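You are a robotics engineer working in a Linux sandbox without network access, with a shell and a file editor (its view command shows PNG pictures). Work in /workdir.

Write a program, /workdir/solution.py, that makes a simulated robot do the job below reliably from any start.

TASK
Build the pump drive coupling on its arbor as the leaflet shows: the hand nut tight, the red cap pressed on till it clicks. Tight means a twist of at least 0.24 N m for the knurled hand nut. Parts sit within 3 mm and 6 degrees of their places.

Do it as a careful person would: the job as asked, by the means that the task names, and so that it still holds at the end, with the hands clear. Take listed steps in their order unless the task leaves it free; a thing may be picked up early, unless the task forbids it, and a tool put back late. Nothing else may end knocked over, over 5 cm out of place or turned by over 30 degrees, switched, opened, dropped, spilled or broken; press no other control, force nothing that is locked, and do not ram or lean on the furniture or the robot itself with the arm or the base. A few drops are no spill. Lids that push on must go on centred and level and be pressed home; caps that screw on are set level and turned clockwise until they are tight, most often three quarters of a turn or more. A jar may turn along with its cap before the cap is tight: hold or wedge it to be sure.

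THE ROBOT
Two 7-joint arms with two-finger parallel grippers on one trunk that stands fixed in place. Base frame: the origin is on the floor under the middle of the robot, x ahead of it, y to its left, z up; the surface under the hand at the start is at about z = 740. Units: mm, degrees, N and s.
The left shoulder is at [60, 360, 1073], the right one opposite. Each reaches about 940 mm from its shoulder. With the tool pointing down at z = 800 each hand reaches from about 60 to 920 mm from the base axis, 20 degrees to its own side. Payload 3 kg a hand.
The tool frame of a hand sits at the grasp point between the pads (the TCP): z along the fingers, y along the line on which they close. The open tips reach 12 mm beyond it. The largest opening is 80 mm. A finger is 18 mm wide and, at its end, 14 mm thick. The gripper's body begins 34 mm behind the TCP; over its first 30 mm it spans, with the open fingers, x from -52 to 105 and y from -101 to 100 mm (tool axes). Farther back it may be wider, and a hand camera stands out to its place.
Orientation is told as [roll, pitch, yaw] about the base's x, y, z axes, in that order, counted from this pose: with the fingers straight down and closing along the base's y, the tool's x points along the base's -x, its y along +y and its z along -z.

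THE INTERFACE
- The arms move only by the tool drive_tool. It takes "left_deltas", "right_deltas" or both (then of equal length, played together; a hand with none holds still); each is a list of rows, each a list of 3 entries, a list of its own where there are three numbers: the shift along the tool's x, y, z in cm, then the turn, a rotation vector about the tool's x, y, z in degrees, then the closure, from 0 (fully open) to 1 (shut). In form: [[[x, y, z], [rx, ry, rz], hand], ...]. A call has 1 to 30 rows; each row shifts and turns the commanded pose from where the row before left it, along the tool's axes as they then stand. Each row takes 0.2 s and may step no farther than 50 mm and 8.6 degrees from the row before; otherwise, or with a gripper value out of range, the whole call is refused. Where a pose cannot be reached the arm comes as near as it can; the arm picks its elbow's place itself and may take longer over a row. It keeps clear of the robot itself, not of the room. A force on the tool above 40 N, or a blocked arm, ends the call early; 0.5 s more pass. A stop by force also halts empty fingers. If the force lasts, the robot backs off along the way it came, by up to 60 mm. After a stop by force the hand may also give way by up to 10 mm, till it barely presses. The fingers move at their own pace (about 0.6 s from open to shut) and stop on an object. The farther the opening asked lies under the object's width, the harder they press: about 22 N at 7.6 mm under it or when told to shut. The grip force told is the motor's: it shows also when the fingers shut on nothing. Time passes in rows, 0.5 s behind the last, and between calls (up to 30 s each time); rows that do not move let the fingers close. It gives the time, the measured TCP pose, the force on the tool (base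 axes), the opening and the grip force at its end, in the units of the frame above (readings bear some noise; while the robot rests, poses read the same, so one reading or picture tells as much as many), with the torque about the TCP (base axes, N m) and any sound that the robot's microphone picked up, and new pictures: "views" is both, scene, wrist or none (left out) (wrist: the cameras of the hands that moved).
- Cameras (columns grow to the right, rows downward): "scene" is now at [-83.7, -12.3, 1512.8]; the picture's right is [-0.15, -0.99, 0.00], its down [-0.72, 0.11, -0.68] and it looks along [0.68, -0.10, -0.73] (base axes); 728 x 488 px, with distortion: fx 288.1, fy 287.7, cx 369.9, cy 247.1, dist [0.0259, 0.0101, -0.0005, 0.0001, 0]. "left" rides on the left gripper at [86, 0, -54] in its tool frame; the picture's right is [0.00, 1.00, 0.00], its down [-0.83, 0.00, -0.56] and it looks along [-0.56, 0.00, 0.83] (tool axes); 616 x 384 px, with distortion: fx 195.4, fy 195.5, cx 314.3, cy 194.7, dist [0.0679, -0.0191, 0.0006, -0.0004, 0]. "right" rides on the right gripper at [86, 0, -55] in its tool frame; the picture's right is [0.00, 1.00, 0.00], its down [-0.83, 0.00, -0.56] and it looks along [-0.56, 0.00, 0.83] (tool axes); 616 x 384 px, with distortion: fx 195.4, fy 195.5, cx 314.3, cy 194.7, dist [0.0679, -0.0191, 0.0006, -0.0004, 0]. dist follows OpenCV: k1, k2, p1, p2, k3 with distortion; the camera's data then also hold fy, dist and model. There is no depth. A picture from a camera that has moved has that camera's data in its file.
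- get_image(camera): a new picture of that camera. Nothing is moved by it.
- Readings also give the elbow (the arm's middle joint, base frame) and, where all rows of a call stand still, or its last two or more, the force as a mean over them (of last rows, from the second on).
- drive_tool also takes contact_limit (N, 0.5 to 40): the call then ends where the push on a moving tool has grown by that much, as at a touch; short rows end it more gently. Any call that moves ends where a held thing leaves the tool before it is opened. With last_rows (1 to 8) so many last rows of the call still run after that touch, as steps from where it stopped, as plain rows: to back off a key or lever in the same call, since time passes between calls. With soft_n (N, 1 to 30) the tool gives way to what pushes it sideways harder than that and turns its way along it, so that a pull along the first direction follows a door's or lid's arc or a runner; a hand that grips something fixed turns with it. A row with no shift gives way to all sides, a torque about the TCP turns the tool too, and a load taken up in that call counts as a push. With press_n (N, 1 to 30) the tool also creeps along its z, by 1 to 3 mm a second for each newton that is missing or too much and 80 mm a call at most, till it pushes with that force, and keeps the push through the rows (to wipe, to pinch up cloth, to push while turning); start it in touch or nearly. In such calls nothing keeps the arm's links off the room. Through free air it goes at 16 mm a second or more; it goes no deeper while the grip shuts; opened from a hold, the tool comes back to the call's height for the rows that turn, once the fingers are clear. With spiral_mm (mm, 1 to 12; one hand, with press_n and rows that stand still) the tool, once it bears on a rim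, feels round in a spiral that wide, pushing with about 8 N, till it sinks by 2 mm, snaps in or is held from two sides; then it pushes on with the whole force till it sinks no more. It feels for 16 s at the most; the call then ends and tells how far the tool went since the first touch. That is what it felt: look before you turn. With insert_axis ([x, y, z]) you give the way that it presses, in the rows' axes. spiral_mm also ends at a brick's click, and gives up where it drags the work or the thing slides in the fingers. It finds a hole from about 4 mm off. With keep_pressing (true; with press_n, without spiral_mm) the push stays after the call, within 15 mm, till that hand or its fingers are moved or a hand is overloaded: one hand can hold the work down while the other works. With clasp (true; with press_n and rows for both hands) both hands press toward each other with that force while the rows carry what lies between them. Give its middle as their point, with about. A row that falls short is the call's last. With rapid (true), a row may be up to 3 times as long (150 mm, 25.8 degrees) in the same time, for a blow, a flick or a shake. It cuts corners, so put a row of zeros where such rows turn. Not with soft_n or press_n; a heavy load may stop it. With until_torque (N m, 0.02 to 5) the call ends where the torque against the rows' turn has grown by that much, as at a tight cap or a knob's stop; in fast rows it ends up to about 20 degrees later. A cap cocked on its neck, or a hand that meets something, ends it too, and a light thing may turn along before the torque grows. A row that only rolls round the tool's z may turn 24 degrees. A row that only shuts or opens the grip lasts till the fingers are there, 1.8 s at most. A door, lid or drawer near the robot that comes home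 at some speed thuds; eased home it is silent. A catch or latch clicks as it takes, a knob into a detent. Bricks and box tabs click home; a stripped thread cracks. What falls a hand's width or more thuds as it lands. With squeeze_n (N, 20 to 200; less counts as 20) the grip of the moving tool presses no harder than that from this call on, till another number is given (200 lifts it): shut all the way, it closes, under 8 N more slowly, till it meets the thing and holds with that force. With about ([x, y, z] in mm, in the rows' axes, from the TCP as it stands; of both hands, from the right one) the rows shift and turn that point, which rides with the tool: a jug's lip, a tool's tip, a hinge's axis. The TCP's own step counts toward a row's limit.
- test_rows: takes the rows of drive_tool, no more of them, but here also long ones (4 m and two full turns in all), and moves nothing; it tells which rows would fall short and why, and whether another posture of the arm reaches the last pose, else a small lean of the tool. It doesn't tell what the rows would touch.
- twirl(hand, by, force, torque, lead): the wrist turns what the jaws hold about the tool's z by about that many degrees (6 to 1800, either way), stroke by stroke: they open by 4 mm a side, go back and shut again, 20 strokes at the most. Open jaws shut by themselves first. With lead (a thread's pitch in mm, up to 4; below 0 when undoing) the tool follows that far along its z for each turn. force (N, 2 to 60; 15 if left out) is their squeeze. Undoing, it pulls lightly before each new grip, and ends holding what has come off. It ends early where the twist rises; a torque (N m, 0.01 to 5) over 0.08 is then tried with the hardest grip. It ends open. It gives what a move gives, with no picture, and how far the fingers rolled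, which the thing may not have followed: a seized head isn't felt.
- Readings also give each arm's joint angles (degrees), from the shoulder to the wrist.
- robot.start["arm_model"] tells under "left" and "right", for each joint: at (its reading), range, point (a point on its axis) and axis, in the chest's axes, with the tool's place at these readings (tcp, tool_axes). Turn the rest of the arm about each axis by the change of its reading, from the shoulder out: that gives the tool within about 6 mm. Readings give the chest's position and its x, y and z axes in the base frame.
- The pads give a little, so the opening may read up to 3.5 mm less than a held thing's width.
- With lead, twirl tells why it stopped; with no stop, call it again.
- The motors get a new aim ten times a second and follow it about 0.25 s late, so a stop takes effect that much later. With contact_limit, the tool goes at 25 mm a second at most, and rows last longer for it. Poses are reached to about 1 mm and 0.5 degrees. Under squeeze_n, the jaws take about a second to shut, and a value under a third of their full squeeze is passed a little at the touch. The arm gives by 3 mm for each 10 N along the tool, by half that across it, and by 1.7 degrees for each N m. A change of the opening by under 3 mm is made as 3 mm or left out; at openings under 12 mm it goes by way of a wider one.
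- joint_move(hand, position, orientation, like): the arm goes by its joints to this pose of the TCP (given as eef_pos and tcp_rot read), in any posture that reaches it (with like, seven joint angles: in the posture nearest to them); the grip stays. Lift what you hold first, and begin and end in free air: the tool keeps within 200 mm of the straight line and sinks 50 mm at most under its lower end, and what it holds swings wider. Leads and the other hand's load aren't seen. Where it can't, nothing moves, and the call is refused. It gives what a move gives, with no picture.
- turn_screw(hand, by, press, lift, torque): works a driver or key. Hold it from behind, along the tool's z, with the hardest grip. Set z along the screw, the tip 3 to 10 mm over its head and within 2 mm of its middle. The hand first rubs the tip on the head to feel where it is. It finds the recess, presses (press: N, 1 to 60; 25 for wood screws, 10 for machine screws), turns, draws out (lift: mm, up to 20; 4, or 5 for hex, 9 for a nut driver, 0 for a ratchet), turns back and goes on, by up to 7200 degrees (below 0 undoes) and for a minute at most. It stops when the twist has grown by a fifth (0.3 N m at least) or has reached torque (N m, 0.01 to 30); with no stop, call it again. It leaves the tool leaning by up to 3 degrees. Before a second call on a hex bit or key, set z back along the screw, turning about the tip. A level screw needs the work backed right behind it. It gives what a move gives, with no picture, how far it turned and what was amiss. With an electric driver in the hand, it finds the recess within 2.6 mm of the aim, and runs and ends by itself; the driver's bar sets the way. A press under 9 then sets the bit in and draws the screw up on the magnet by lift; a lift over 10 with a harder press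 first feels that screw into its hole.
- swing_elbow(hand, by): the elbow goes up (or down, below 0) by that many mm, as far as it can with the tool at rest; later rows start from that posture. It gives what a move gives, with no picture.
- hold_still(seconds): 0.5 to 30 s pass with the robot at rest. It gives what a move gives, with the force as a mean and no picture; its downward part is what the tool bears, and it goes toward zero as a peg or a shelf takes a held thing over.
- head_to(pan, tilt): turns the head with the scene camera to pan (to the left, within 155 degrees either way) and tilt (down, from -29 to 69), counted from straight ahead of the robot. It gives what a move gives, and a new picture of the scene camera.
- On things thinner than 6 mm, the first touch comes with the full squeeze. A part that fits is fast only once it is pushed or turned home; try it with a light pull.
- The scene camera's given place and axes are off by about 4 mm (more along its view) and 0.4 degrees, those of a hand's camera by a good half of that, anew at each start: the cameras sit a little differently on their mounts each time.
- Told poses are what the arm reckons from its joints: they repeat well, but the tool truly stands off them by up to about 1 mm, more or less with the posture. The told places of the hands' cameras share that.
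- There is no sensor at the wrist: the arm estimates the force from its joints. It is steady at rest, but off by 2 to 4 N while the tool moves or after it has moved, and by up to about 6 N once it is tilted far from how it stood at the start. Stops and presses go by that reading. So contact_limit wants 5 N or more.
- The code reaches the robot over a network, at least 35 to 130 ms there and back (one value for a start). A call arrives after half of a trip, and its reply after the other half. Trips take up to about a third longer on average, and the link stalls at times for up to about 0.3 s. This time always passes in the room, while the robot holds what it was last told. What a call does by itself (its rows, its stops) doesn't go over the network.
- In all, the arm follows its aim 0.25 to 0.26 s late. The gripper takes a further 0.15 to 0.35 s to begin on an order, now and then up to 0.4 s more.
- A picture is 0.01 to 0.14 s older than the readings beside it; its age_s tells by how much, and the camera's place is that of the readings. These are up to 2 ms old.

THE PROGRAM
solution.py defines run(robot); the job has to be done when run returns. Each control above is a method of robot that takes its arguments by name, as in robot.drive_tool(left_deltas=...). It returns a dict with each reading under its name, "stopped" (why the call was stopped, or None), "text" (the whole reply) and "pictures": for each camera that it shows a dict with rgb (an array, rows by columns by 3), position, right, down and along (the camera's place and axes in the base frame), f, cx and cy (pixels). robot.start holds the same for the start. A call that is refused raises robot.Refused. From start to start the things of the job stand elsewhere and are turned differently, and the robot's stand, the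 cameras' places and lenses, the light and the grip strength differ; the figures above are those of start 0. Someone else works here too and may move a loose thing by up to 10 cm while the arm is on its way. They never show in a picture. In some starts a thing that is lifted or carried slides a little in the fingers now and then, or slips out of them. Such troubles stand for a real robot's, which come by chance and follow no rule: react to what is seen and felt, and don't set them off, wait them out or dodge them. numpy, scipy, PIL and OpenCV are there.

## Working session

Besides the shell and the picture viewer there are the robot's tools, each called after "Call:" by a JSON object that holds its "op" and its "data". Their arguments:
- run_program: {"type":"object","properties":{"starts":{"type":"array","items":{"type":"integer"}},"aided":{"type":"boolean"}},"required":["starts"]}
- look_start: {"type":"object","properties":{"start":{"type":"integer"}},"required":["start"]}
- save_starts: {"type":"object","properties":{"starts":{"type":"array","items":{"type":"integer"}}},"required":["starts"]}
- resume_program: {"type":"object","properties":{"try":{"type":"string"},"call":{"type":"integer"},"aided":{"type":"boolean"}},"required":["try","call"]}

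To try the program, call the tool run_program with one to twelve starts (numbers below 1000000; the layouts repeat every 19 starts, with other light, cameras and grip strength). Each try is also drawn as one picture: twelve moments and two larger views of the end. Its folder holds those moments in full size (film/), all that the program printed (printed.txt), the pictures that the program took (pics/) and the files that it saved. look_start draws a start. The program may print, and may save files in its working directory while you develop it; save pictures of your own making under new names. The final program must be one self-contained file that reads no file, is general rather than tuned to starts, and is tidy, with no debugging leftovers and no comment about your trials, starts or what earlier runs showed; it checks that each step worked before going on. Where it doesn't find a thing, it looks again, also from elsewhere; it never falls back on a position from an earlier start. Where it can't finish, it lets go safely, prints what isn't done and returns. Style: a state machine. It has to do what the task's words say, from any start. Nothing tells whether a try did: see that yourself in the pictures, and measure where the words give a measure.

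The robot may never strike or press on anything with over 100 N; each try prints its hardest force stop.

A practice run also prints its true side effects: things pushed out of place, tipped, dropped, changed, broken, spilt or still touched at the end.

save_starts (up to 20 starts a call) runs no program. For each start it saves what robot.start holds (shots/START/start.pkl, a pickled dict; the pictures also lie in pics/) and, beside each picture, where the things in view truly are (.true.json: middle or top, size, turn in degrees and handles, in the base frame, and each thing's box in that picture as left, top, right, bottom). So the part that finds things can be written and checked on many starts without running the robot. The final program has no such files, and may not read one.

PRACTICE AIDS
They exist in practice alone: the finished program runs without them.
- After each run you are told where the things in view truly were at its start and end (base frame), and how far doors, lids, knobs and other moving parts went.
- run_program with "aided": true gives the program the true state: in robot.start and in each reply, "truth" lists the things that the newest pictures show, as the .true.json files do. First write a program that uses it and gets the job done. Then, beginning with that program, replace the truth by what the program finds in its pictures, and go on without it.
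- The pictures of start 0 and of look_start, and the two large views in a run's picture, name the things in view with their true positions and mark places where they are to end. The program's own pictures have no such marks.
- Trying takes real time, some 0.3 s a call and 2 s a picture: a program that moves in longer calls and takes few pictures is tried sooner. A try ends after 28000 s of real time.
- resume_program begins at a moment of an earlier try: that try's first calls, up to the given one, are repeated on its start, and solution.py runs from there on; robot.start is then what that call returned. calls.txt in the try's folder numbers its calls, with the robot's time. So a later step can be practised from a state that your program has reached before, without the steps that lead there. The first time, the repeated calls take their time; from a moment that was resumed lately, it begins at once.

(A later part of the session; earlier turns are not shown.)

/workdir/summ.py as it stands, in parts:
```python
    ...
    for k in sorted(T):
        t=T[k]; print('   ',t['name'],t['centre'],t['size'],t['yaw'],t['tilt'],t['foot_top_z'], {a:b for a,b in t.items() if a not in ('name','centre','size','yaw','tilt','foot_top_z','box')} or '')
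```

View /tmp/a.png

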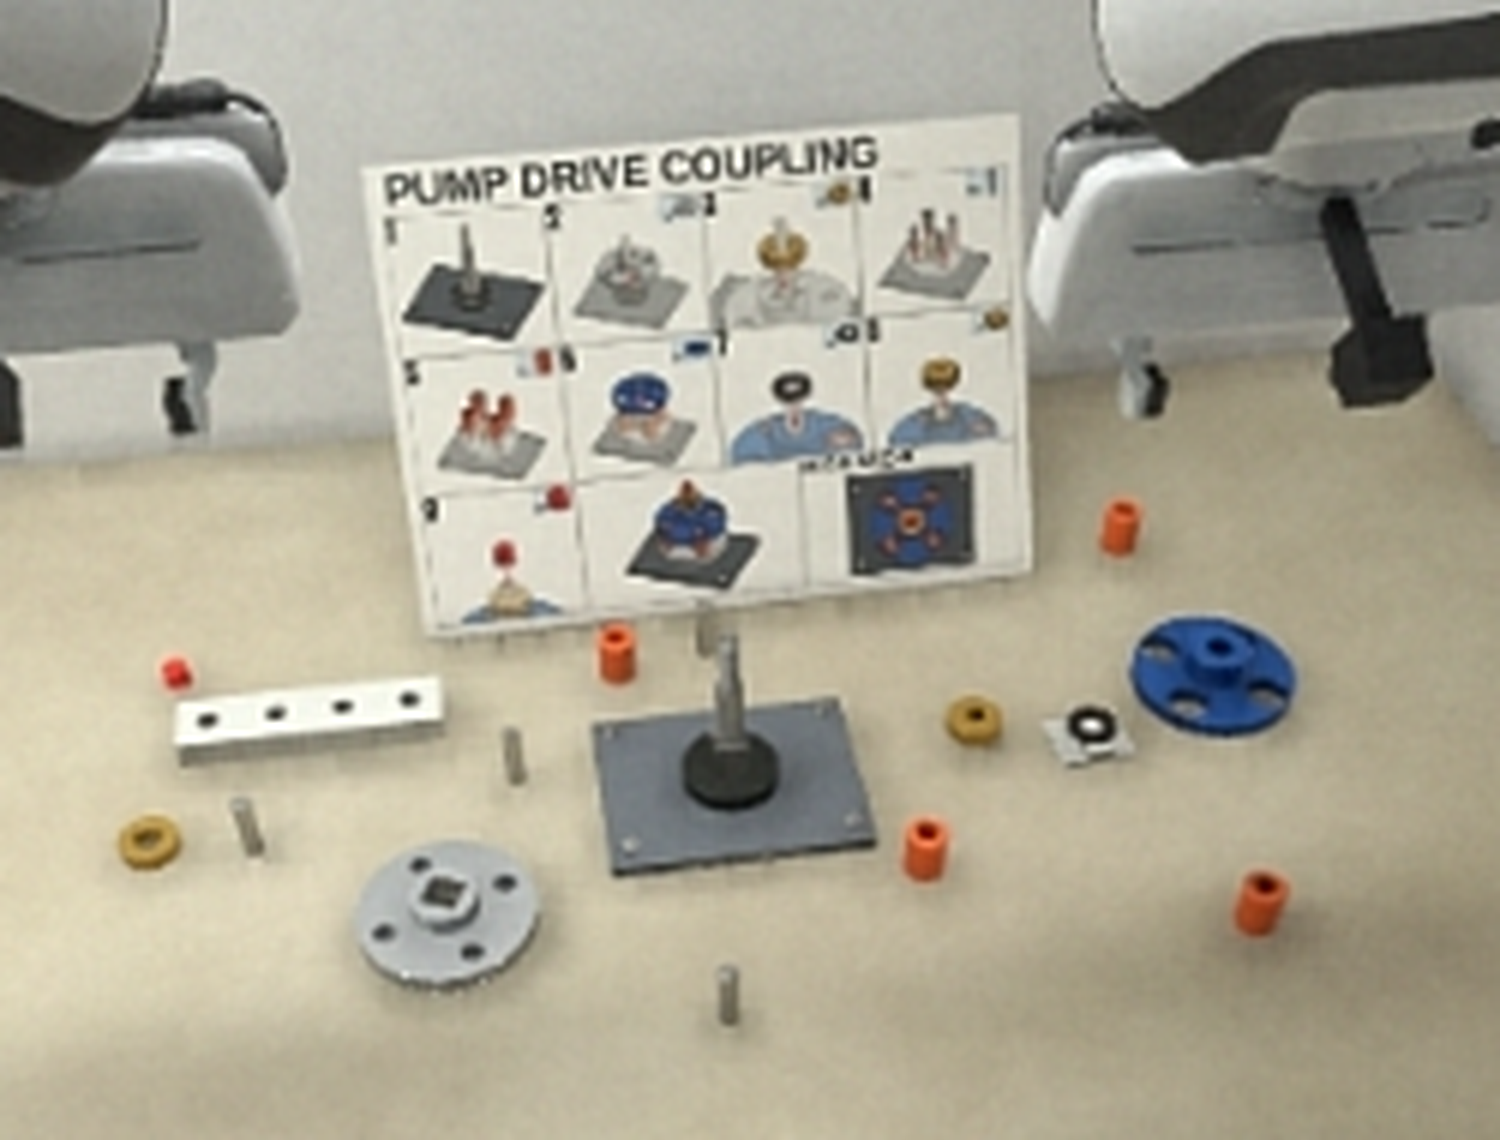

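View /tmp/m0.png

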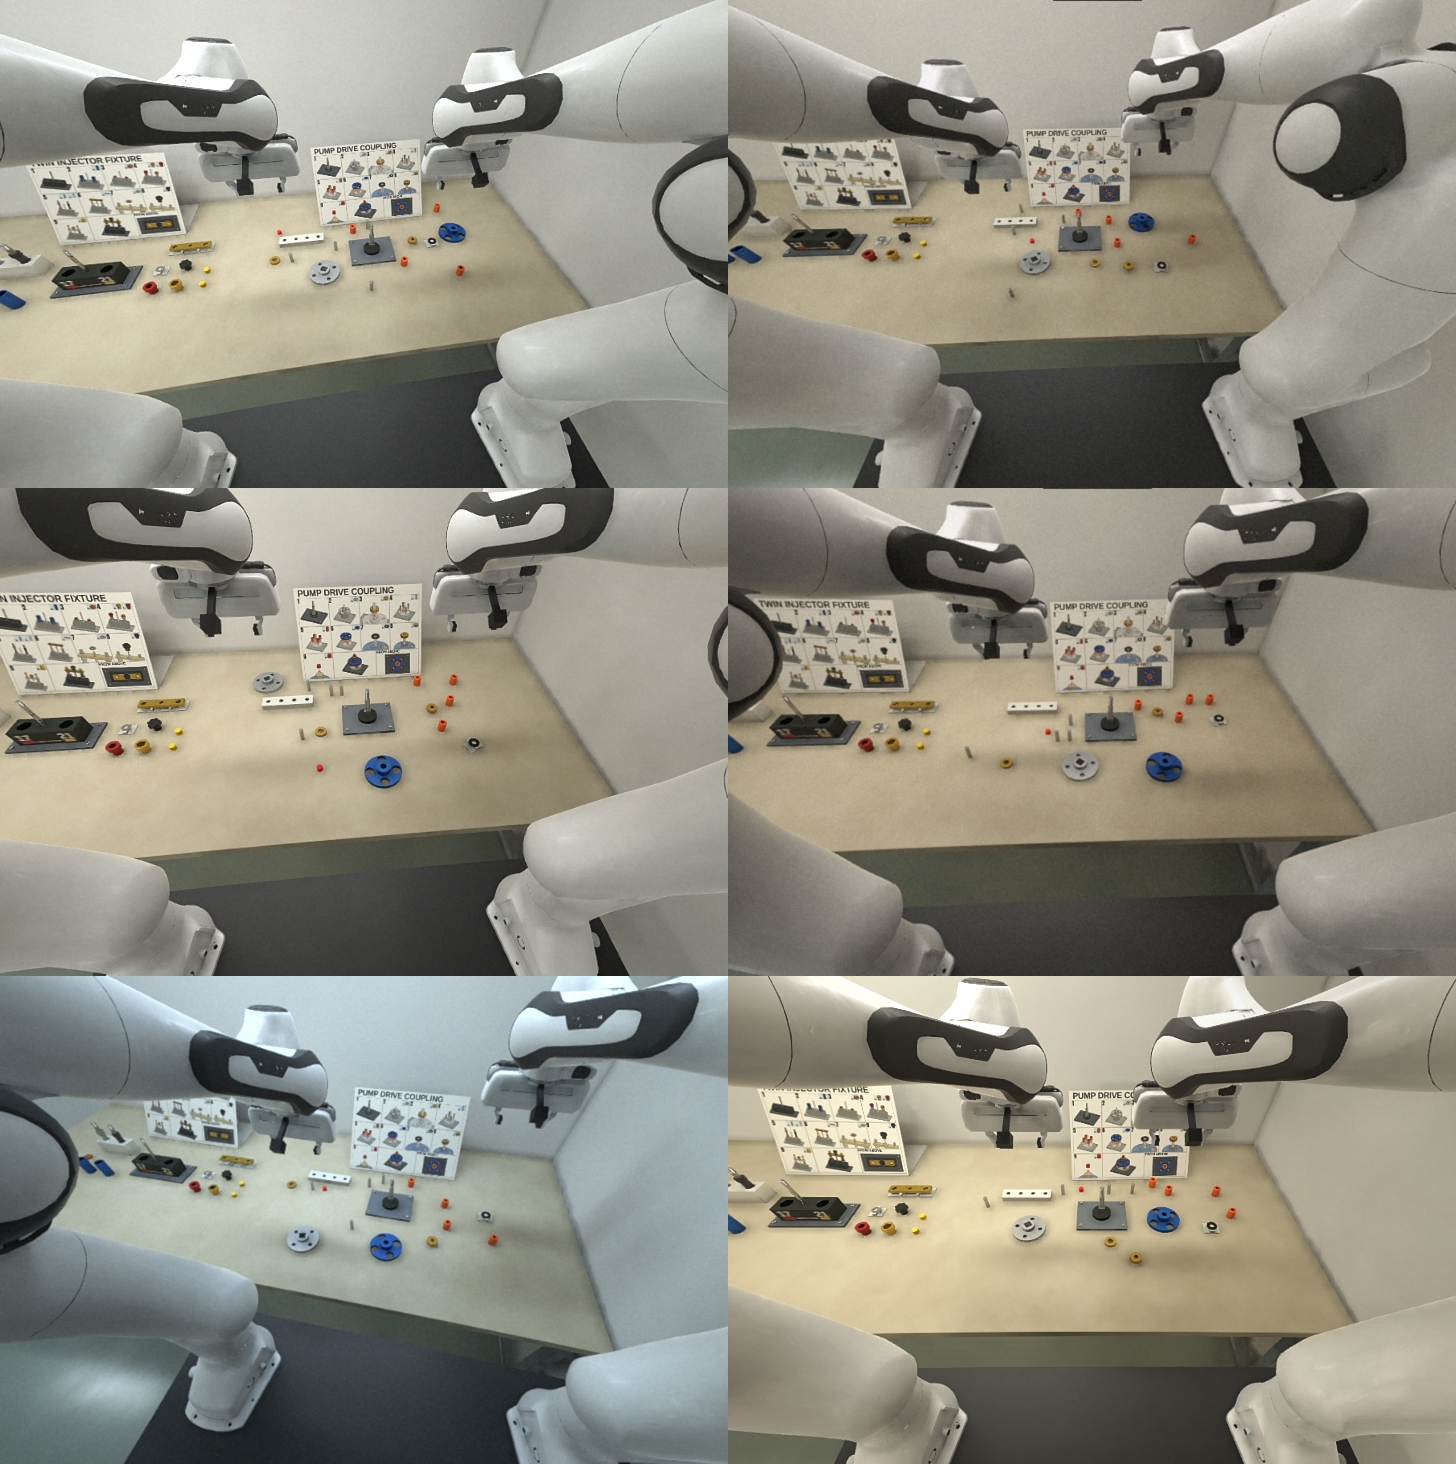

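```bash
cd /workdir; cat > summ2.py <<'E'
import json,pickle,numpy as np
import collections
P=collections.defaultdict(list)
for s in range(19):
    T={}
    for c in ['scene','left','right']:
        d=json.load(open(f'shots/{s}/pics/000_{c}.true.json'))
        for t in d['things']:
            T[(t['name'],tuple(t['centre']))]=t
    for k,t in T.items(): P[k[0]].append(t['centre']+[s,t['tilt']]+t['size'])
    ks=list(T)
    md=[]
    for i,a in enumerate(ks):
        for b in ks[i+1:]:
            if 'washer' in a[0] and 'washer' in b[0]: continue
            d=np.hypot(a[1][0]-b[1][0],a[1][1]-b[1][1])
            if 'rack' in a[0] or 'rack' in b[0]:
                r,o=(a,b) if 'rack' in a[0] else (b,a)
                gap=np.hypot(max(0,abs(r[1][0]-o[1][0])-20),max(0,abs(r[1][1]-o[1][1])-82))-T[o]['size'][0]/2
            else: gap=d-T[a]['size'][0]/2-T[b]['size'][0]/2
            md.append((round(gap),a[0],b[0]))
    print(s,len(T),[k[1] for k in ks if 'rack' in k[0]],sorted(md)[:3])
for k,v in P.items():
    v=np.array(v); print(k,len(v),v.min(0),v.max(0))
E
python3 summ2.py
```

```text
0 16 [(725.0, 140.0, 750.0)] [(25, 'pump-side hub', 'washer stand'), (32, 'knurled hand nut', 'washer stand'), (33, 'thread guard cap', 'pin rack')]
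1 16 [(725.0, 290.0, 750.0)] [(31, 'drive pin', 'pin rack'), (46, 'drive pin', 'pin rack'), (46, 'square-bore drive hub', 'thread guard cap')]
2 16 [(725.0, 190.0, 750.0)] [(22, 'drive pin', 'drive pin'), (34, 'drive pin', 'spacer collar'), (37, 'drive pin', 'pin rack')]
3 15 [(775.0, 190.0, 750.0)] [(26, 'drive pin', 'drive pin'), (32, 'drive pin', 'thread guard cap'), (41, 'coupling bush', 'knurled hand nut')]
4 16 [(725.0, 340.0, 750.0)] [(29, 'thread guard cap', 'pin rack'), (30, 'drive pin', 'thread guard cap'), (41, 'drive pin', 'pin rack')]
5 16 [(725.0, 240.0, 750.0)] [(34, 'drive pin', 'pin rack'), (42, 'coupling bush', 'coupling bush'), (46, 'drive pin', 'pin rack')]
6 16 [(725.0, 190.0, 750.0)] [(24, 'coupling bush', 'drive pin'), (35, 'coupling bush', 'spacer collar'), (39, 'drive pin', 'spacer collar')]
7 16 [(725.0, 340.0, 750.0)] [(20, 'thread guard cap', 'pin rack'), (28, 'coupling bush', 'drive pin'), (45, 'drive pin', 'drive pin')]
8 16 [(725.0, 190.0, 750.0)] [(22, 'drive pin', 'thread guard cap'), (25, 'drive pin', 'pin rack'), (34, 'coupling bush', 'coupling bush')]
9 15 [] [(32, 'drive pin', 'drive pin'), (36, 'drive pin', 'drive pin'), (70, 'coupling bush', 'washer stand')]
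10 16 [(725.0, 140.0, 750.0)] [(27, 'drive pin', 'spacer collar'), (38, 'coupling bush', 'washer stand'), (39, 'coupling bush', 'coupling bush')]
11 15 [] [(28, 'drive pin', 'drive pin'), (37, 'drive pin', 'drive pin'), (39, 'coupling bush', 'knurled hand nut')]
12 16 [(725.0, 240.0, 750.0)] [(22, 'drive pin', 'pin rack'), (36, 'drive pin', 'pin rack'), (51, 'thread guard cap', 'pin rack')]
13 16 [(775.0, 190.0, 750.0)] [(25, 'drive pin', 'pin rack'), (53, 'thread guard cap', 'pin rack'), (62, 'coupling bush', 'coupling bush')]
14 16 [(725.0, 290.0, 750.0)] [(27, 'square-bore drive hub', 'pin rack'), (42, 'drive pin', 'thread guard cap'), (57, 'drive pin', 'drive pin')]
15 16 [] [(42, 'square-bore drive hub', 'spacer collar'), (44, 'coupling bush', 'knurled hand nut'), (51, 'drive pin', 'drive pin')]
16 15 [] [(31, 'drive pin', 'square-bore drive hub'), (38, 'coupling bush', 'pump-side hub'), (41, 'knurled hand nut', 'washer stand')]
17 16 [(725.0, 340.0, 750.0)] [(36, 'spacer collar', 'pin rack'), (44, 'drive pin', 'thread guard cap'), (49, 'drive pin', 'pump-side hub')]
18 16 [(775.0, 240.0, 750.0)] [(21, 'drive pin', 'pin rack'), (23, 'drive pin', 'coupling bush'), (30, 'thread guard cap', 'pin rack')]
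drive pin 76 [ 391. -123.  762.    0.    0.   12.   12.   44.] [944. 428. 762.  18.   0.  12.  12.  44.]
coupling bush 76 [ 456. -508.  757.    0.    0.   23.   23.   34.] [947. 131. 757.  18.   0.  23.  23.  34.]
square-bore drive hub 19 [377. -72. 753.   0.   0. 104. 104.  26.] [889. 430. 753.  18.   0. 104. 104.  26.]
spacer collar 19 [427. -41. 745.   0.   0.  35.  35.  10.] [840. 475. 745.  18.   0.  35.  35.  10.]
pump-side hub 19 [ 420. -439.  756.    0.    0.  104.  104.   32.] [778.  70. 756.  18.   0. 104. 104.  32.]
thrust washer 19 [ 487. -457.  754.    0.    0.   31.   31.    4.] [ 702. -176.  754.   18.    0.   31.   31.    4.]
knurled hand nut 19 [ 461. -382.  748.    0.    0.   34.   34.   16.] [834.  22. 748.  18.   0.  34.  34.  16.]
thread guard cap 19 [447. -50. 747.   0.   0.  16.  17.  14.] [847. 381. 747.  18.   0.  16.  17.  14.]
washer stand 18 [ 487. -457.  746.    0.    0.   48.   40.   12.] [ 675. -176.  746.   18.    0.   48.   40.   12.]
pin rack 15 [725. 140. 750.   0.   0. 164.  40.  20.] [775. 340. 750.  18.   0. 164.  40.  20.]
inlet dust cap 1 [565. 460. 748.  15.   0.  18.  19.  16.] [565. 460. 748.  15.   0.  18.  19.  16.]
```

View /tmp/m6.png

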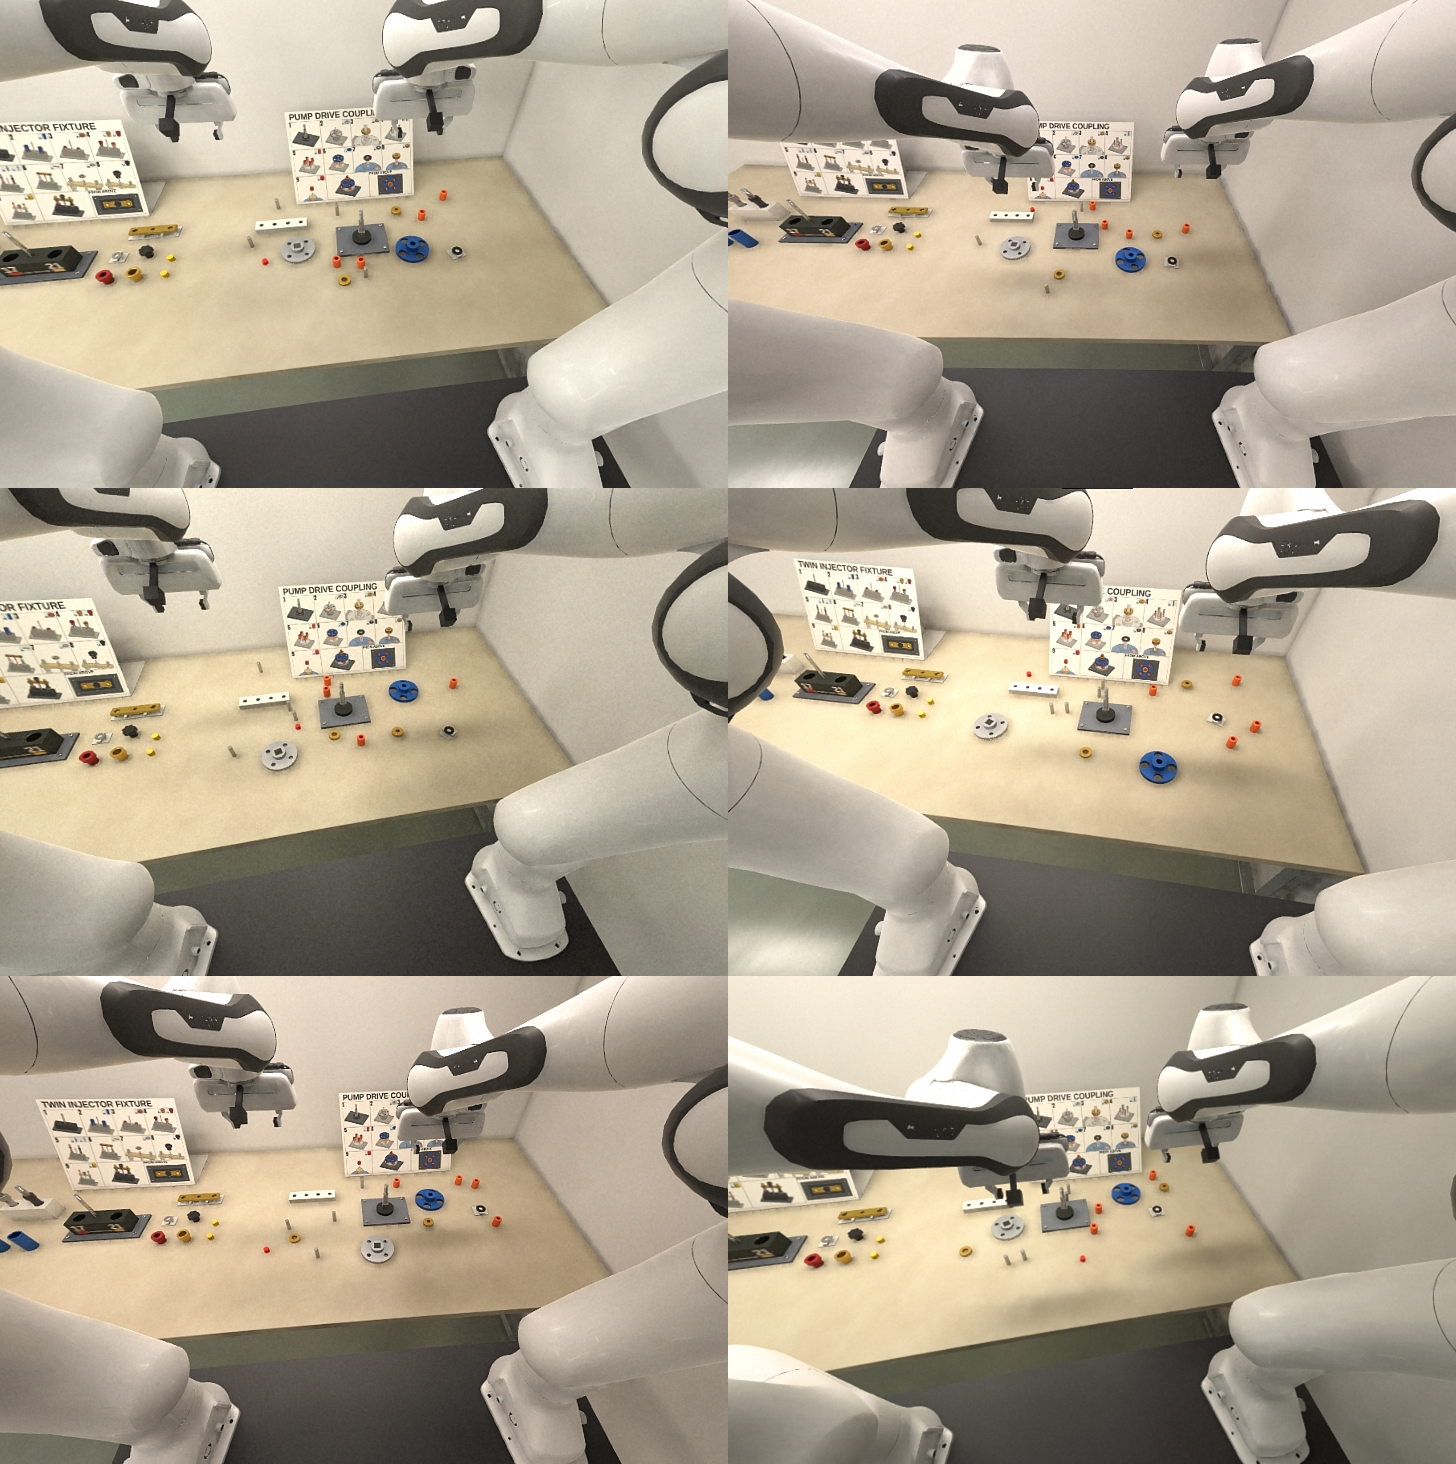

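View /tmp/m12.png

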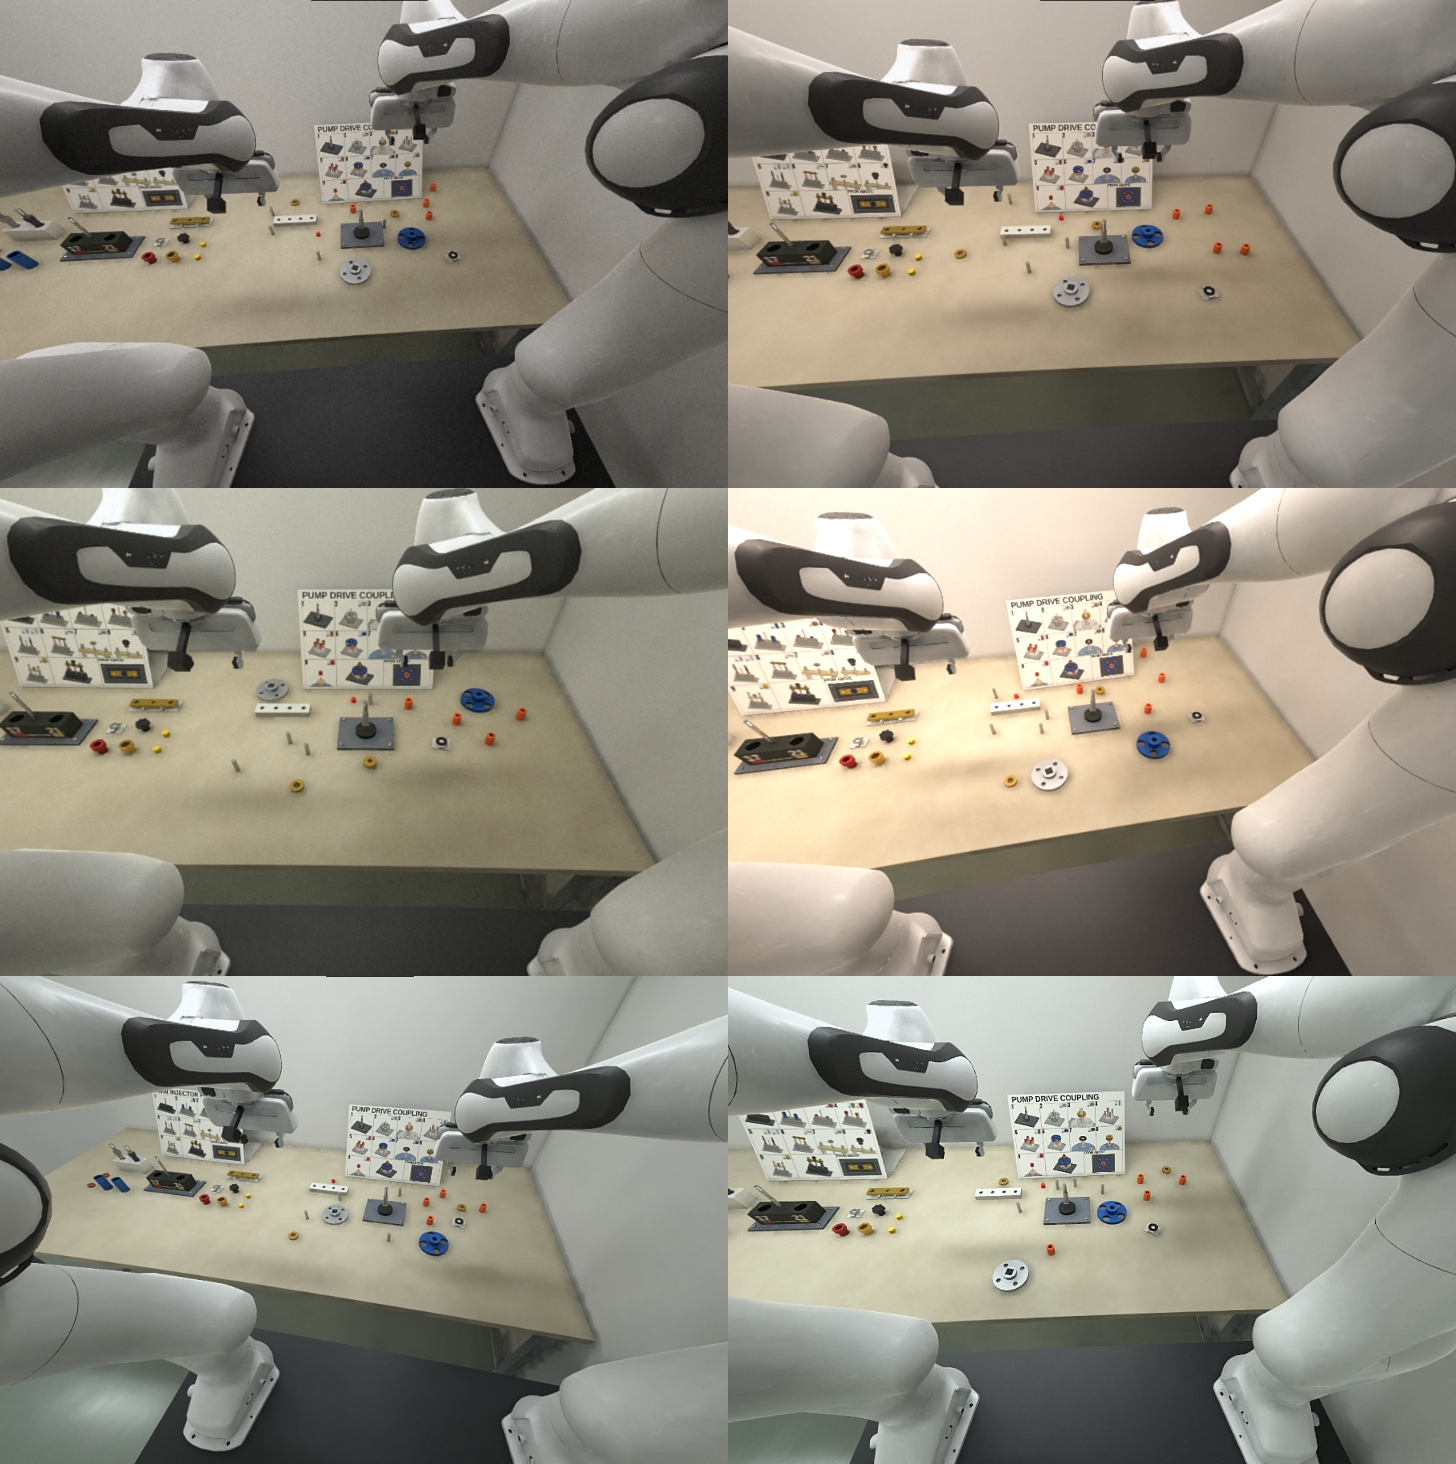

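```bash
mkdir -p /workdir/dev; cd /workdir; cat > dev/lib0.py <<'E'
import numpy as np, cv2, pickle, time
from scipy.spatial.transform import Rotation as Rot
R0=np.diag([-1.,1,-1])
def rmat(rpy): return Rot.from_euler('xyz',rpy,degrees=True).as_matrix()@R0
class Bot:
    def __init__(s,robot):
        s.r=robot; s.last=robot.start; s.grip={'left':0.,'right':0.}; s.n=0
    def pose(s,h): return np.array(s.last[h+'_eef_pos'],float), rmat(s.last[h+'_tcp_rot'])
    def rows(s,p0,Ra,p1,Rb,g,step=40,astep=8):
        rv=Rot.from_matrix(Ra.T@Rb).as_rotvec(degrees=True)
        n=int(max(1,np.ceil(np.linalg.norm(p1-p0)/step),np.ceil(np.linalg.norm(rv)/astep)))
        out=[];R=Ra
        for i in range(n):
            out.append([list(R.T@(p1-p0)/n/10),list(rv/n),g]); R=R@Rot.from_rotvec(rv/n,degrees=True).as_matrix()
        return out
    def drive(s,h,rows,**k):
        for i in range(0,len(rows),30):
            s.last=s.r.drive_tool(**{h+'_deltas':[[[float(x) for x in a],[float(x) for x in b],float(c)] for a,b,c in rows[i:i+30]]},**k)
            if s.last['stopped']: print('STOP',s.last['stopped']);break
        return s.last
    def go(s,h,p,rpy,g=None,step=40,**k):
        if g is not None: s.grip[h]=g
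        p0,Ra=s.pose(h)
        return s.drive(h,s.rows(p0,Ra,np.array(p,float),rmat(rpy),s.grip[h],step),**k)
    def show(s,h,tag=''):
        L=s.last; print(tag,'t',L['time_s'],L[h+'_eef_pos'],L[h+'_tcp_rot'],'F',L[h+'_ft_force'],'T',L[h+'_ft_torque'],'w',L[h+'_width'],L[h+'_finger_force'])
    def snap(s,h,tag):
        r=s.r.get_image(camera=h); pic=r['pictures'][h]
        pickle.dump(dict(pic=pic,last={k:v for k,v in s.last.items() if k!='pictures'},reply={k:v for k,v in r.items() if k!='pictures'}),open(f'{tag}.pkl','wb'))
        return pic
E
cat > dev/geo.py <<'E'
import numpy as np, cv2, pickle
def ray(pic,uv):
    K=np.array([[pic['f'],0,pic['cx']],[0,pic['fy'],pic['cy']],[0,0,1]])
    n=cv2.undistortPointsIter(np.array(uv,float).reshape(-1,1,2),K,np.array(pic['dist']),None,None,(3,50,1e-9)).reshape(-1,2)
    return n[:,:1]*pic['right']+n[:,1:]*pic['down']+pic['along']
def onz(pic,uv,z):
    d=ray(pic,uv); return pic['position']+d*((z-pic['position'][2])/d[:,2:])
def proj(pic,P):
    q=(np.array(P,float).reshape(-1,3)-pic['position'])@np.array([pic['right'],pic['down'],pic['along']]).T
    x,y=q[:,0]/q[:,2],q[:,1]/q[:,2]; k1,k2,p1,p2,k3=pic['dist']; r=x*x+y*y; k=1+r*(k1+r*(k2+r*k3))
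    return np.c_[pic['cx']+pic['f']*(x*k+2*p1*x*y+p2*(r+2*x*x)),pic['cy']+pic['fy']*(y*k+p1*(r+2*y*y)+2*p2*x*y)]
E
python3 -c "
import sys; sys.path.insert(0,'dev')
from geo import *
p=pickle.load(open('shots/0/start.pkl','rb'))['pictures']['scene']
f=lambda u,v:(250+u/6-.5,120+v/6-.5)
print(onz(p,[f(425,635),f(1032,572)],742))
print(onz(p,[f(590,720),f(838,698),f(878,840),f(612,868)],746))
print(onz(p,[f(730,760)],765))
"
cat > dev/e1.py <<'E'
def run(robot):
    b=Bot(robot)
    h='right'
    r=b.go(h,[560,-140,1000],[0,-30,0]); b.show(h); print(r['text']); print(r.keys())
    for i,(y,z) in enumerate([(-60,940),(-140,940),(-220,940),(-220,870),(-140,870),(-60,870)]):
        b.go(h,[770,y,z],[0,-35,0]); b.show(h); b.snap(h,f'leaf{i}')
    b.go(h,[650,-115,950],[0,0,0]); b.show(h)
    b.go(h,[630,-115,890],[0,0,0]); b.show(h); b.snap(h,'arb0')
    b.go(h,[580,-115,850],[0,-20,0]); b.show(h); b.snap(h,'arb1')
    b.go(h,[630,-115,920],[0,0,0]); b.show(h)
    for t in robot.start['truth']:
        if t['name'] in('pump-side hub','thrust washer','knurled hand nut') or (t['name']=='coupling bush' and t['centre'][0]==554):
            c=t['centre']
            b.go(h,[c[0],c[1],900],[0,0,0])
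            b.go(h,[c[0],c[1],t['foot_top_z'][1]+25],[0,0,0]); b.show(h); b.snap(h,t['name'].replace(' ','_'))
            b.go(h,[c[0],c[1],900],[0,0,0])
    b.go(h,[500,-350,1000],[0,0,0])
    h='left'
    for t in robot.start['truth']:
        if t['name'] in('square-bore drive hub','spacer collar','thread guard cap') or (t['name']=='drive pin' and t['centre'][0]==627):
            c=t['centre']
            b.go(h,[c[0],c[1],900],[0,0,0])
            b.go(h,[c[0],c[1],t['foot_top_z'][1]+28],[0,0,0]); b.show(h); b.snap(h,t['name'].replace(' ','_'))
            b.go(h,[c[0],c[1],900],[0,0,0])
E
cat dev/lib0.py dev/e1.py > solution.py
```

```text
[[ 774.67493743   54.13716812  742.        ]
 [ 775.92949182 -356.8651545   742.        ]]
[[ 676.27421784  -44.92303359  746.        ]
 [ 672.1101089  -201.40972156  746.        ]
 [ 552.770862   -201.35904967  746.        ]
 [ 555.06659667  -45.55740125  746.        ]]
[[ 611.61059533 -123.02323555  765.        ]]
```

```bash
cd /workdir; python3 - <<'E'
s=open('dev/e1.py').read()
s=s.replace("[(-60,940),(-140,940),(-220,940),(-220,870),(-140,870),(-60,870)]","[(-40,960),(-150,960),(-260,960),(-260,900),(-150,900),(-40,900)]").replace("[770,y,z],[0,-35,0]","[750 if z<950 else 770,y,z],[0,-25,0]")
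s=s.replace("b.go(h,[650,-115,950],[0,0,0])","b.go(h,[750,-115,950],[0,-25,0]);b.go(h,[650,-115,950],[0,0,0])").replace("[630,-115,890]","[620,-123,900]").replace("[580,-115,850],[0,-20,0]","[570,-123,870],[0,-20,0]").replace("[630,-115,920]","[570,-115,920]")
open('dev/e1.py','w').write(s)
E
cat dev/lib0.py dev/e1.py > solution.py
```

```text
(no output)
```

Call:
{"op": "run_program", "data": {"starts": [0], "aided": true}}

```text
start 0: the program ran to its end; ended at 52 s after 53 calls; force stops 0; side effects: none; picture: runs/002_start0/film.png
truly, at the start (base frame, mm): drive pin middle [761.0, -117.0, 762.0], turned -132.0 degrees; coupling bush middle [554.0, -218.0, 757.0], turned 105.0 degrees; drive pin middle [662.0, 15.0, 762.0], turned -90.0 degrees; coupling bush middle [749.0, -57.0, 757.0], turned 65.0 degrees; drive pin middle [627.0, 174.0, 762.0], turned -58.0 degrees; coupling bush middle [827.0, -422.0, 757.0], turned -90.0 degrees; drive pin middle [464.0, -88.0, 762.0], turned -160.0 degrees; coupling bush middle [486.0, -396.0, 757.0], turned -148.0 degrees; square-bore drive hub middle [557.0, 62.0, 753.0], turned 66.0 degrees; spacer collar middle [639.0, 235.0, 745.0], turned 168.0 degrees; pump-side hub middle [682.0, -439.0, 756.0], turned -179.0 degrees; thrust washer middle [642.0, -346.0, 754.0], turned -85.0 degrees; knurled hand nut middle [661.0, -275.0, 748.0], turned 8.0 degrees; thread guard cap middle [785.0, 229.0, 747.0], turned -105.0 degrees; washer stand middle [642.0, -346.0, 746.0], turned -85.0 degrees; pin rack middle [725.0, 140.0, 750.0], turned -90.0 degrees
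truly, at the end (base frame, mm): drive pin middle [761.0, -117.0, 762.0], turned -132.0 degrees; coupling bush middle [554.0, -218.0, 757.0], turned 105.0 degrees; drive pin middle [662.0, 15.0, 762.0], turned -90.0 degrees; coupling bush middle [749.0, -57.0, 757.0], turned 65.0 degrees; drive pin middle [627.0, 174.0, 762.0], turned -58.0 degrees; coupling bush middle [827.0, -422.0, 757.0], turned -90.0 degrees; drive pin middle [464.0, -88.0, 762.0], turned -160.0 degrees; coupling bush middle [486.0, -396.0, 757.0], turned -148.0 degrees; square-bore drive hub middle [557.0, 62.0, 753.0], turned 66.0 degrees; spacer collar middle [639.0, 235.0, 745.0], turned 168.0 degrees; pump-side hub middle [682.0, -439.0, 756.0], turned -179.0 degrees; thrust washer middle [642.0, -346.0, 754.0], turned -85.0 degrees; knurled hand nut middle [661.0, -275.0, 748.0], turned 8.0 degrees; thread guard cap middle [785.0, 229.0, 747.0], turned -105.0 degrees; pin rack middle [725.0, 140.0, 750.0], turned -90.0 degrees; washer stand middle [642.0, -346.0, 746.0], turned -85.0 degrees
21.9, -328.0, 1392.2]
right joints allow a turn about the tool's z of: [60.0, -260.0]
chest position: [-0.4, 0.1, 1073.1]
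chest axes: [[1.0, 0.0, 0.0002], [0.0, 1.0, -0.0001], [-0.0002, 0.0001, 1.0]]
head pan, tilt: [-8.7, 46.9]
dict_keys(['stopped', 'text', 'time_s', 'left_eef_pos', 'left_tcp_rot', 'left_ft_force', 'left_ft_torque', 'left_width', 'left_finger_force', 'left_joint angles', 'left_elbow', 'right_eef_pos', 'right_tcp_rot', 'right_ft_force', 'right_ft_torque', 'right_width', 'right_finger_force', 'right_joint angles', 'right_elbow', "right joints allow a turn about the tool's z of", 'chest position', 'chest axes', 'head pan, tilt', 'truth', 'pictures'])
 t 3.7 [770.2, -39.1, 958.7] [0.1, -24.8, 0.1] F [0.3, -0.3, -1.0] T [0.03, -0.11, -0.07] w 80.2 0.1
 t 5.0 [769.5, -149.5, 960.3] [0.2, -25.0, 0.2] F [0.0, 2.1, -2.1] T [-0.36, -0.11, -0.28] w 80.2 0.1
 t 6.2 [770.0, -260.4, 961.9] [0.0, -25.2, -0.3] F [1.3, 1.4, -2.2] T [-0.2, 0.05, -0.2] w 80.2 0.2
 t 7.3 [749.9, -260.6, 899.1] [-0.1, -25.3, 0.1] F [1.0, 0.3, -1.1] T [-0.14, 0.13, -0.22] w 80.2 0.0
 t 9.3 [751.0, -151.7, 900.0] [-0.3, -24.6, 0.2] F [-0.5, 2.6, -2.1] T [-0.45, -0.25, -0.31] w 80.2 0.0
 t 10.8 [749.6, -38.5, 900.2] [0.1, -25.0, 0.0] F [-0.8, 0.3, -1.2] T [-0.02, -0.16, -0.16] w 80.2 0.1
 t 13.4 [650.3, -115.3, 950.9] [-0.1, 0.0, -0.2] F [-1.3, 2.9, -1.7] T [-0.33, -0.24, -0.21] w 80.2 0.1
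 t 15.2 [620.5, -122.4, 900.0] [-0.2, 0.0, -0.2] F [-1.0, -0.4, 0.8] T [0.01, -0.31, -0.21] w 80.2 0.0
 t 16.4 [569.8, -122.8, 870.6] [0.4, -20.3, 0.2] F [0.9, 0.6, -1.6] T [-0.07, -0.06, -0.17] w 80.2 0.1
 t 17.7 [570.2, -115.0, 919.6] [-0.3, 0.1, 0.0] F [-1.6, -1.0, -0.7] T [0.13, -0.23, -0.25] w 80.2 0.2
 t 20.1 [553.4, -216.8, 799.1] [-0.1, 0.1, 0.0] F [0.9, 0.9, -0.2] T [-0.15, -0.01, -0.2] w 80.2 0.0
 t 24.6 [682.2, -438.7, 798.0] [-0.1, 0.0, 0.0] F [-0.8, 0.9, -0.2] T [-0.1, -0.02, -0.16] w 80.2 0.1
 t 28.3 [642.1, -345.1, 781.8] [0.1, 0.1, -0.1] F [0.7, 2.0, -3.2] T [-0.32, -0.02, -0.27] w 80.2 0.1
 t 32.0 [661.5, -274.0, 781.0] [0.0, 0.0, 0.4] F [0.3, 0.7, -1.0] T [0.0, -0.16, -0.12] w 80.2 0.1
 t 38.3 [627.9, 173.7, 811.9] [0.0, -0.1, -0.3] F [-0.1, -0.9, 1.0] T [0.0, 0.11, -0.08] w 80.2 0.0
 t 42.1 [556.9, 61.9, 793.5] [-0.4, 0.3, -0.3] F [0.4, -1.1, -1.0] T [0.08, 0.09, 0.0] w 80.2 0.0
 t 46.5 [639.1, 235.6, 777.4] [0.0, -0.3, 0.1] F [0.0, -1.8, 0.6] T [0.21, 0.15, -0.1] w 80.2 0.0
 t 50.5 [784.9, 228.6, 782.9] [-0.4, 0.1, 0.0] F [-1.0, -0.5, 0.6] T [-0.07, 0.01, -0.13] w 80.2 0.1
```

```bash
cd /workdir; ls runs/002_start0 runs/002_start0/pics; head -32 runs/002_start0/printed.txt; head -5 runs/002_start0/calls.txt | cut -c1-300; cat > dev/mont.py <<'E'
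import sys,pickle,numpy as np,cv2
def load(f):
    if f.endswith('.pkl'): return pickle.load(open(f,'rb'))['pic']['rgb']
    return cv2.imread(f)[:,:,::-1]
def mont(ims,cols,out):
    h=max(i.shape[0] for i in ims); w=max(i.shape[1] for i in ims)
    rows=(len(ims)+cols-1)//cols
    M=np.zeros((rows*h,cols*w,3),np.uint8)
    for k,i in enumerate(ims): M[k//cols*h:k//cols*h+i.shape[0],k%cols*w:k%cols*w+i.shape[1]]=i
    cv2.imwrite(out,M[:,:,::-1])
E
python3 -c "
import sys; sys.path.insert(0,'dev')
from mont import *
d='runs/002_start0/'
mont([cv2.resize(load(d+f'leaf{i}.pkl')[::-1,::-1][100:,58:558],None,fx=2,fy=2,interpolation=cv2.INTER_CUBIC) for i in (0,2,5,3)],2,'/tmp/a.png')
"
```

```text
runs/002_start0:
arb0.pkl
arb1.pkl
calls.txt
coupling_bush.pkl
drive_pin.pkl
film
film.png
knurled_hand_nut.pkl
leaf0.pkl
leaf1.pkl
leaf2.pkl
leaf3.pkl
leaf4.pkl
leaf5.pkl
pics
printed.txt
pump-side_hub.pkl
solution.py
spacer_collar.pkl
square-bore_drive_hub.pkl
thread_guard_cap.pkl
thrust_washer.pkl

runs/002_start0/pics:
000_left.json
000_left.png
000_right.json
000_right.png
000_scene.json
000_scene.png
003_right.json
003_right.png
005_right.json
005_right.png
008_right.json
008_right.png
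010_right.json
010_right.png
012_right.json
012_right.png
015_right.json
015_right.png
019_right.json
019_right.png
022_right.json
022_right.png
026_right.json
026_right.png
031_right.json
031_right.png
035_right.json
035_right.png
040_right.json
040_right.png
046_left.json
046_left.png
051_left.json
051_left.png
056_left.json
056_left.png
060_left.json
060_left.png
 t 1.8 [559.2, -140.0, 1000.6] [-0.1, -30.1, -0.1] F [-0.6, -0.7, -1.9] T [0.13, -0.22, -0.24] w 80.2 0.0
time_s: 1.8
left_eef_pos: [516.1, 167.6, 1130.1]
left_tcp_rot: [0.0, -0.1, 0.1]
left_ft_force: [-0.4, 0.4, 0.1]
left_ft_torque: [-0.02, 0.0, -0.02]
left_width: 80.2
left_finger_force: 0.1
left_joint angles: [16.8, -11.3, 5.7, 122.5, 1.2, 68.7, 22.1]
left_elbow: [75.0, 347.1, 1399.0]
right_eef_pos: [559.2, -140.0, 1000.6]
right_tcp_rot: [-0.1, -30.1, -0.1]
right_ft_force: [-0.6, -0.7, -1.9]
right_ft_torque: [0.13, -0.22, -0.24]
right_width: 80.2
right_finger_force: 0.0
right_joint angles: [-4.7, -2.6, 27.0, 141.4, -38.5, 16.3, 57.5]
right_elbow: [121.9, -328.0, 1392.2]
right joints allow a turn about the tool's z of: [60.0, -260.0]
chest position: [-0.4, 0.1, 1073.1]
chest axes: [[1.0, 0.0, 0.0002], [0.0, 1.0, -0.0001], [-0.0002, 0.0001, 1.0]]
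head pan, tilt: [-8.7, 46.9]
dict_keys(['stopped', 'text', 'time_s', 'left_eef_pos', 'left_tcp_rot', 'left_ft_force', 'left_ft_torque', 'left_width', 'left_finger_force', 'left_joint angles', 'left_elbow', 'right_eef_pos', 'right_tcp_rot', 'right_ft_force', 'right_ft_torque', 'right_width', 'right_finger_force', 'right_joint angles', 'right_elbow', "right joints allow a turn about the tool's z of", 'chest position', 'chest axes', 'head pan, tilt', 'truth', 'pictures'])
 t 3.7 [770.2, -39.1, 958.7] [0.1, -24.8, 0.1] F [0.3, -0.3, -1.0] T [0.03, -0.11, -0.07] w 80.2 0.1
 t 5.0 [769.5, -149.5, 960.3] [0.2, -25.0, 0.2] F [0.0, 2.1, -2.1] T [-0.36, -0.11, -0.28] w 80.2 0.1
 t 6.2 [770.0, -260.4, 961.9] [0.0, -25.2, -0.3] F [1.3, 1.4, -2.2] T [-0.2, 0.05, -0.2] w 80.2 0.2
 t 7.3 [749.9, -260.6, 899.1] [-0.1, -25.3, 0.1] F [1.0, 0.3, -1.1] T [-0.14, 0.13, -0.22] w 80.2 0.0
 t 9.3 [751.0, -151.7, 900.0] [-0.3, -24.6, 0.2] F [-0.5, 2.6, -2.1] T [-0.45, -0.25, -0.31] w 80.2 0.0
 t 10.8 [749.6, -38.5, 900.2] [0.1, -25.0, 0.0] F [-0.8, 0.3, -1.2] T [-0.02, -0.16, -0.16] w 80.2 0.1
 t 13.4 [650.3, -115.3, 950.9] [-0.1, 0.0, -0.2] F [-1.3, 2.9, -1.7] T [-0.33, -0.24, -0.21] w 80.2 0.1
 t 15.2 [620.5, -122.4, 900.0] [-0.2, 0.0, -0.2] F [-1.0, -0.4, 0.8] T [0.01, -0.31, -0.21] w 80.2 0.0
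 t 16.4 [569.8, -122.8, 870.6] [0.4, -20.3, 0.2] F [0.9, 0.6, -1.6] T [-0.07, -0.06, -0.17] w 80.2 0.1
1 1.8 s drive_tool
2 3.7 s drive_tool
3 3.7 s get_image
4 5.0 s drive_tool
5 5.0 s get_image
```

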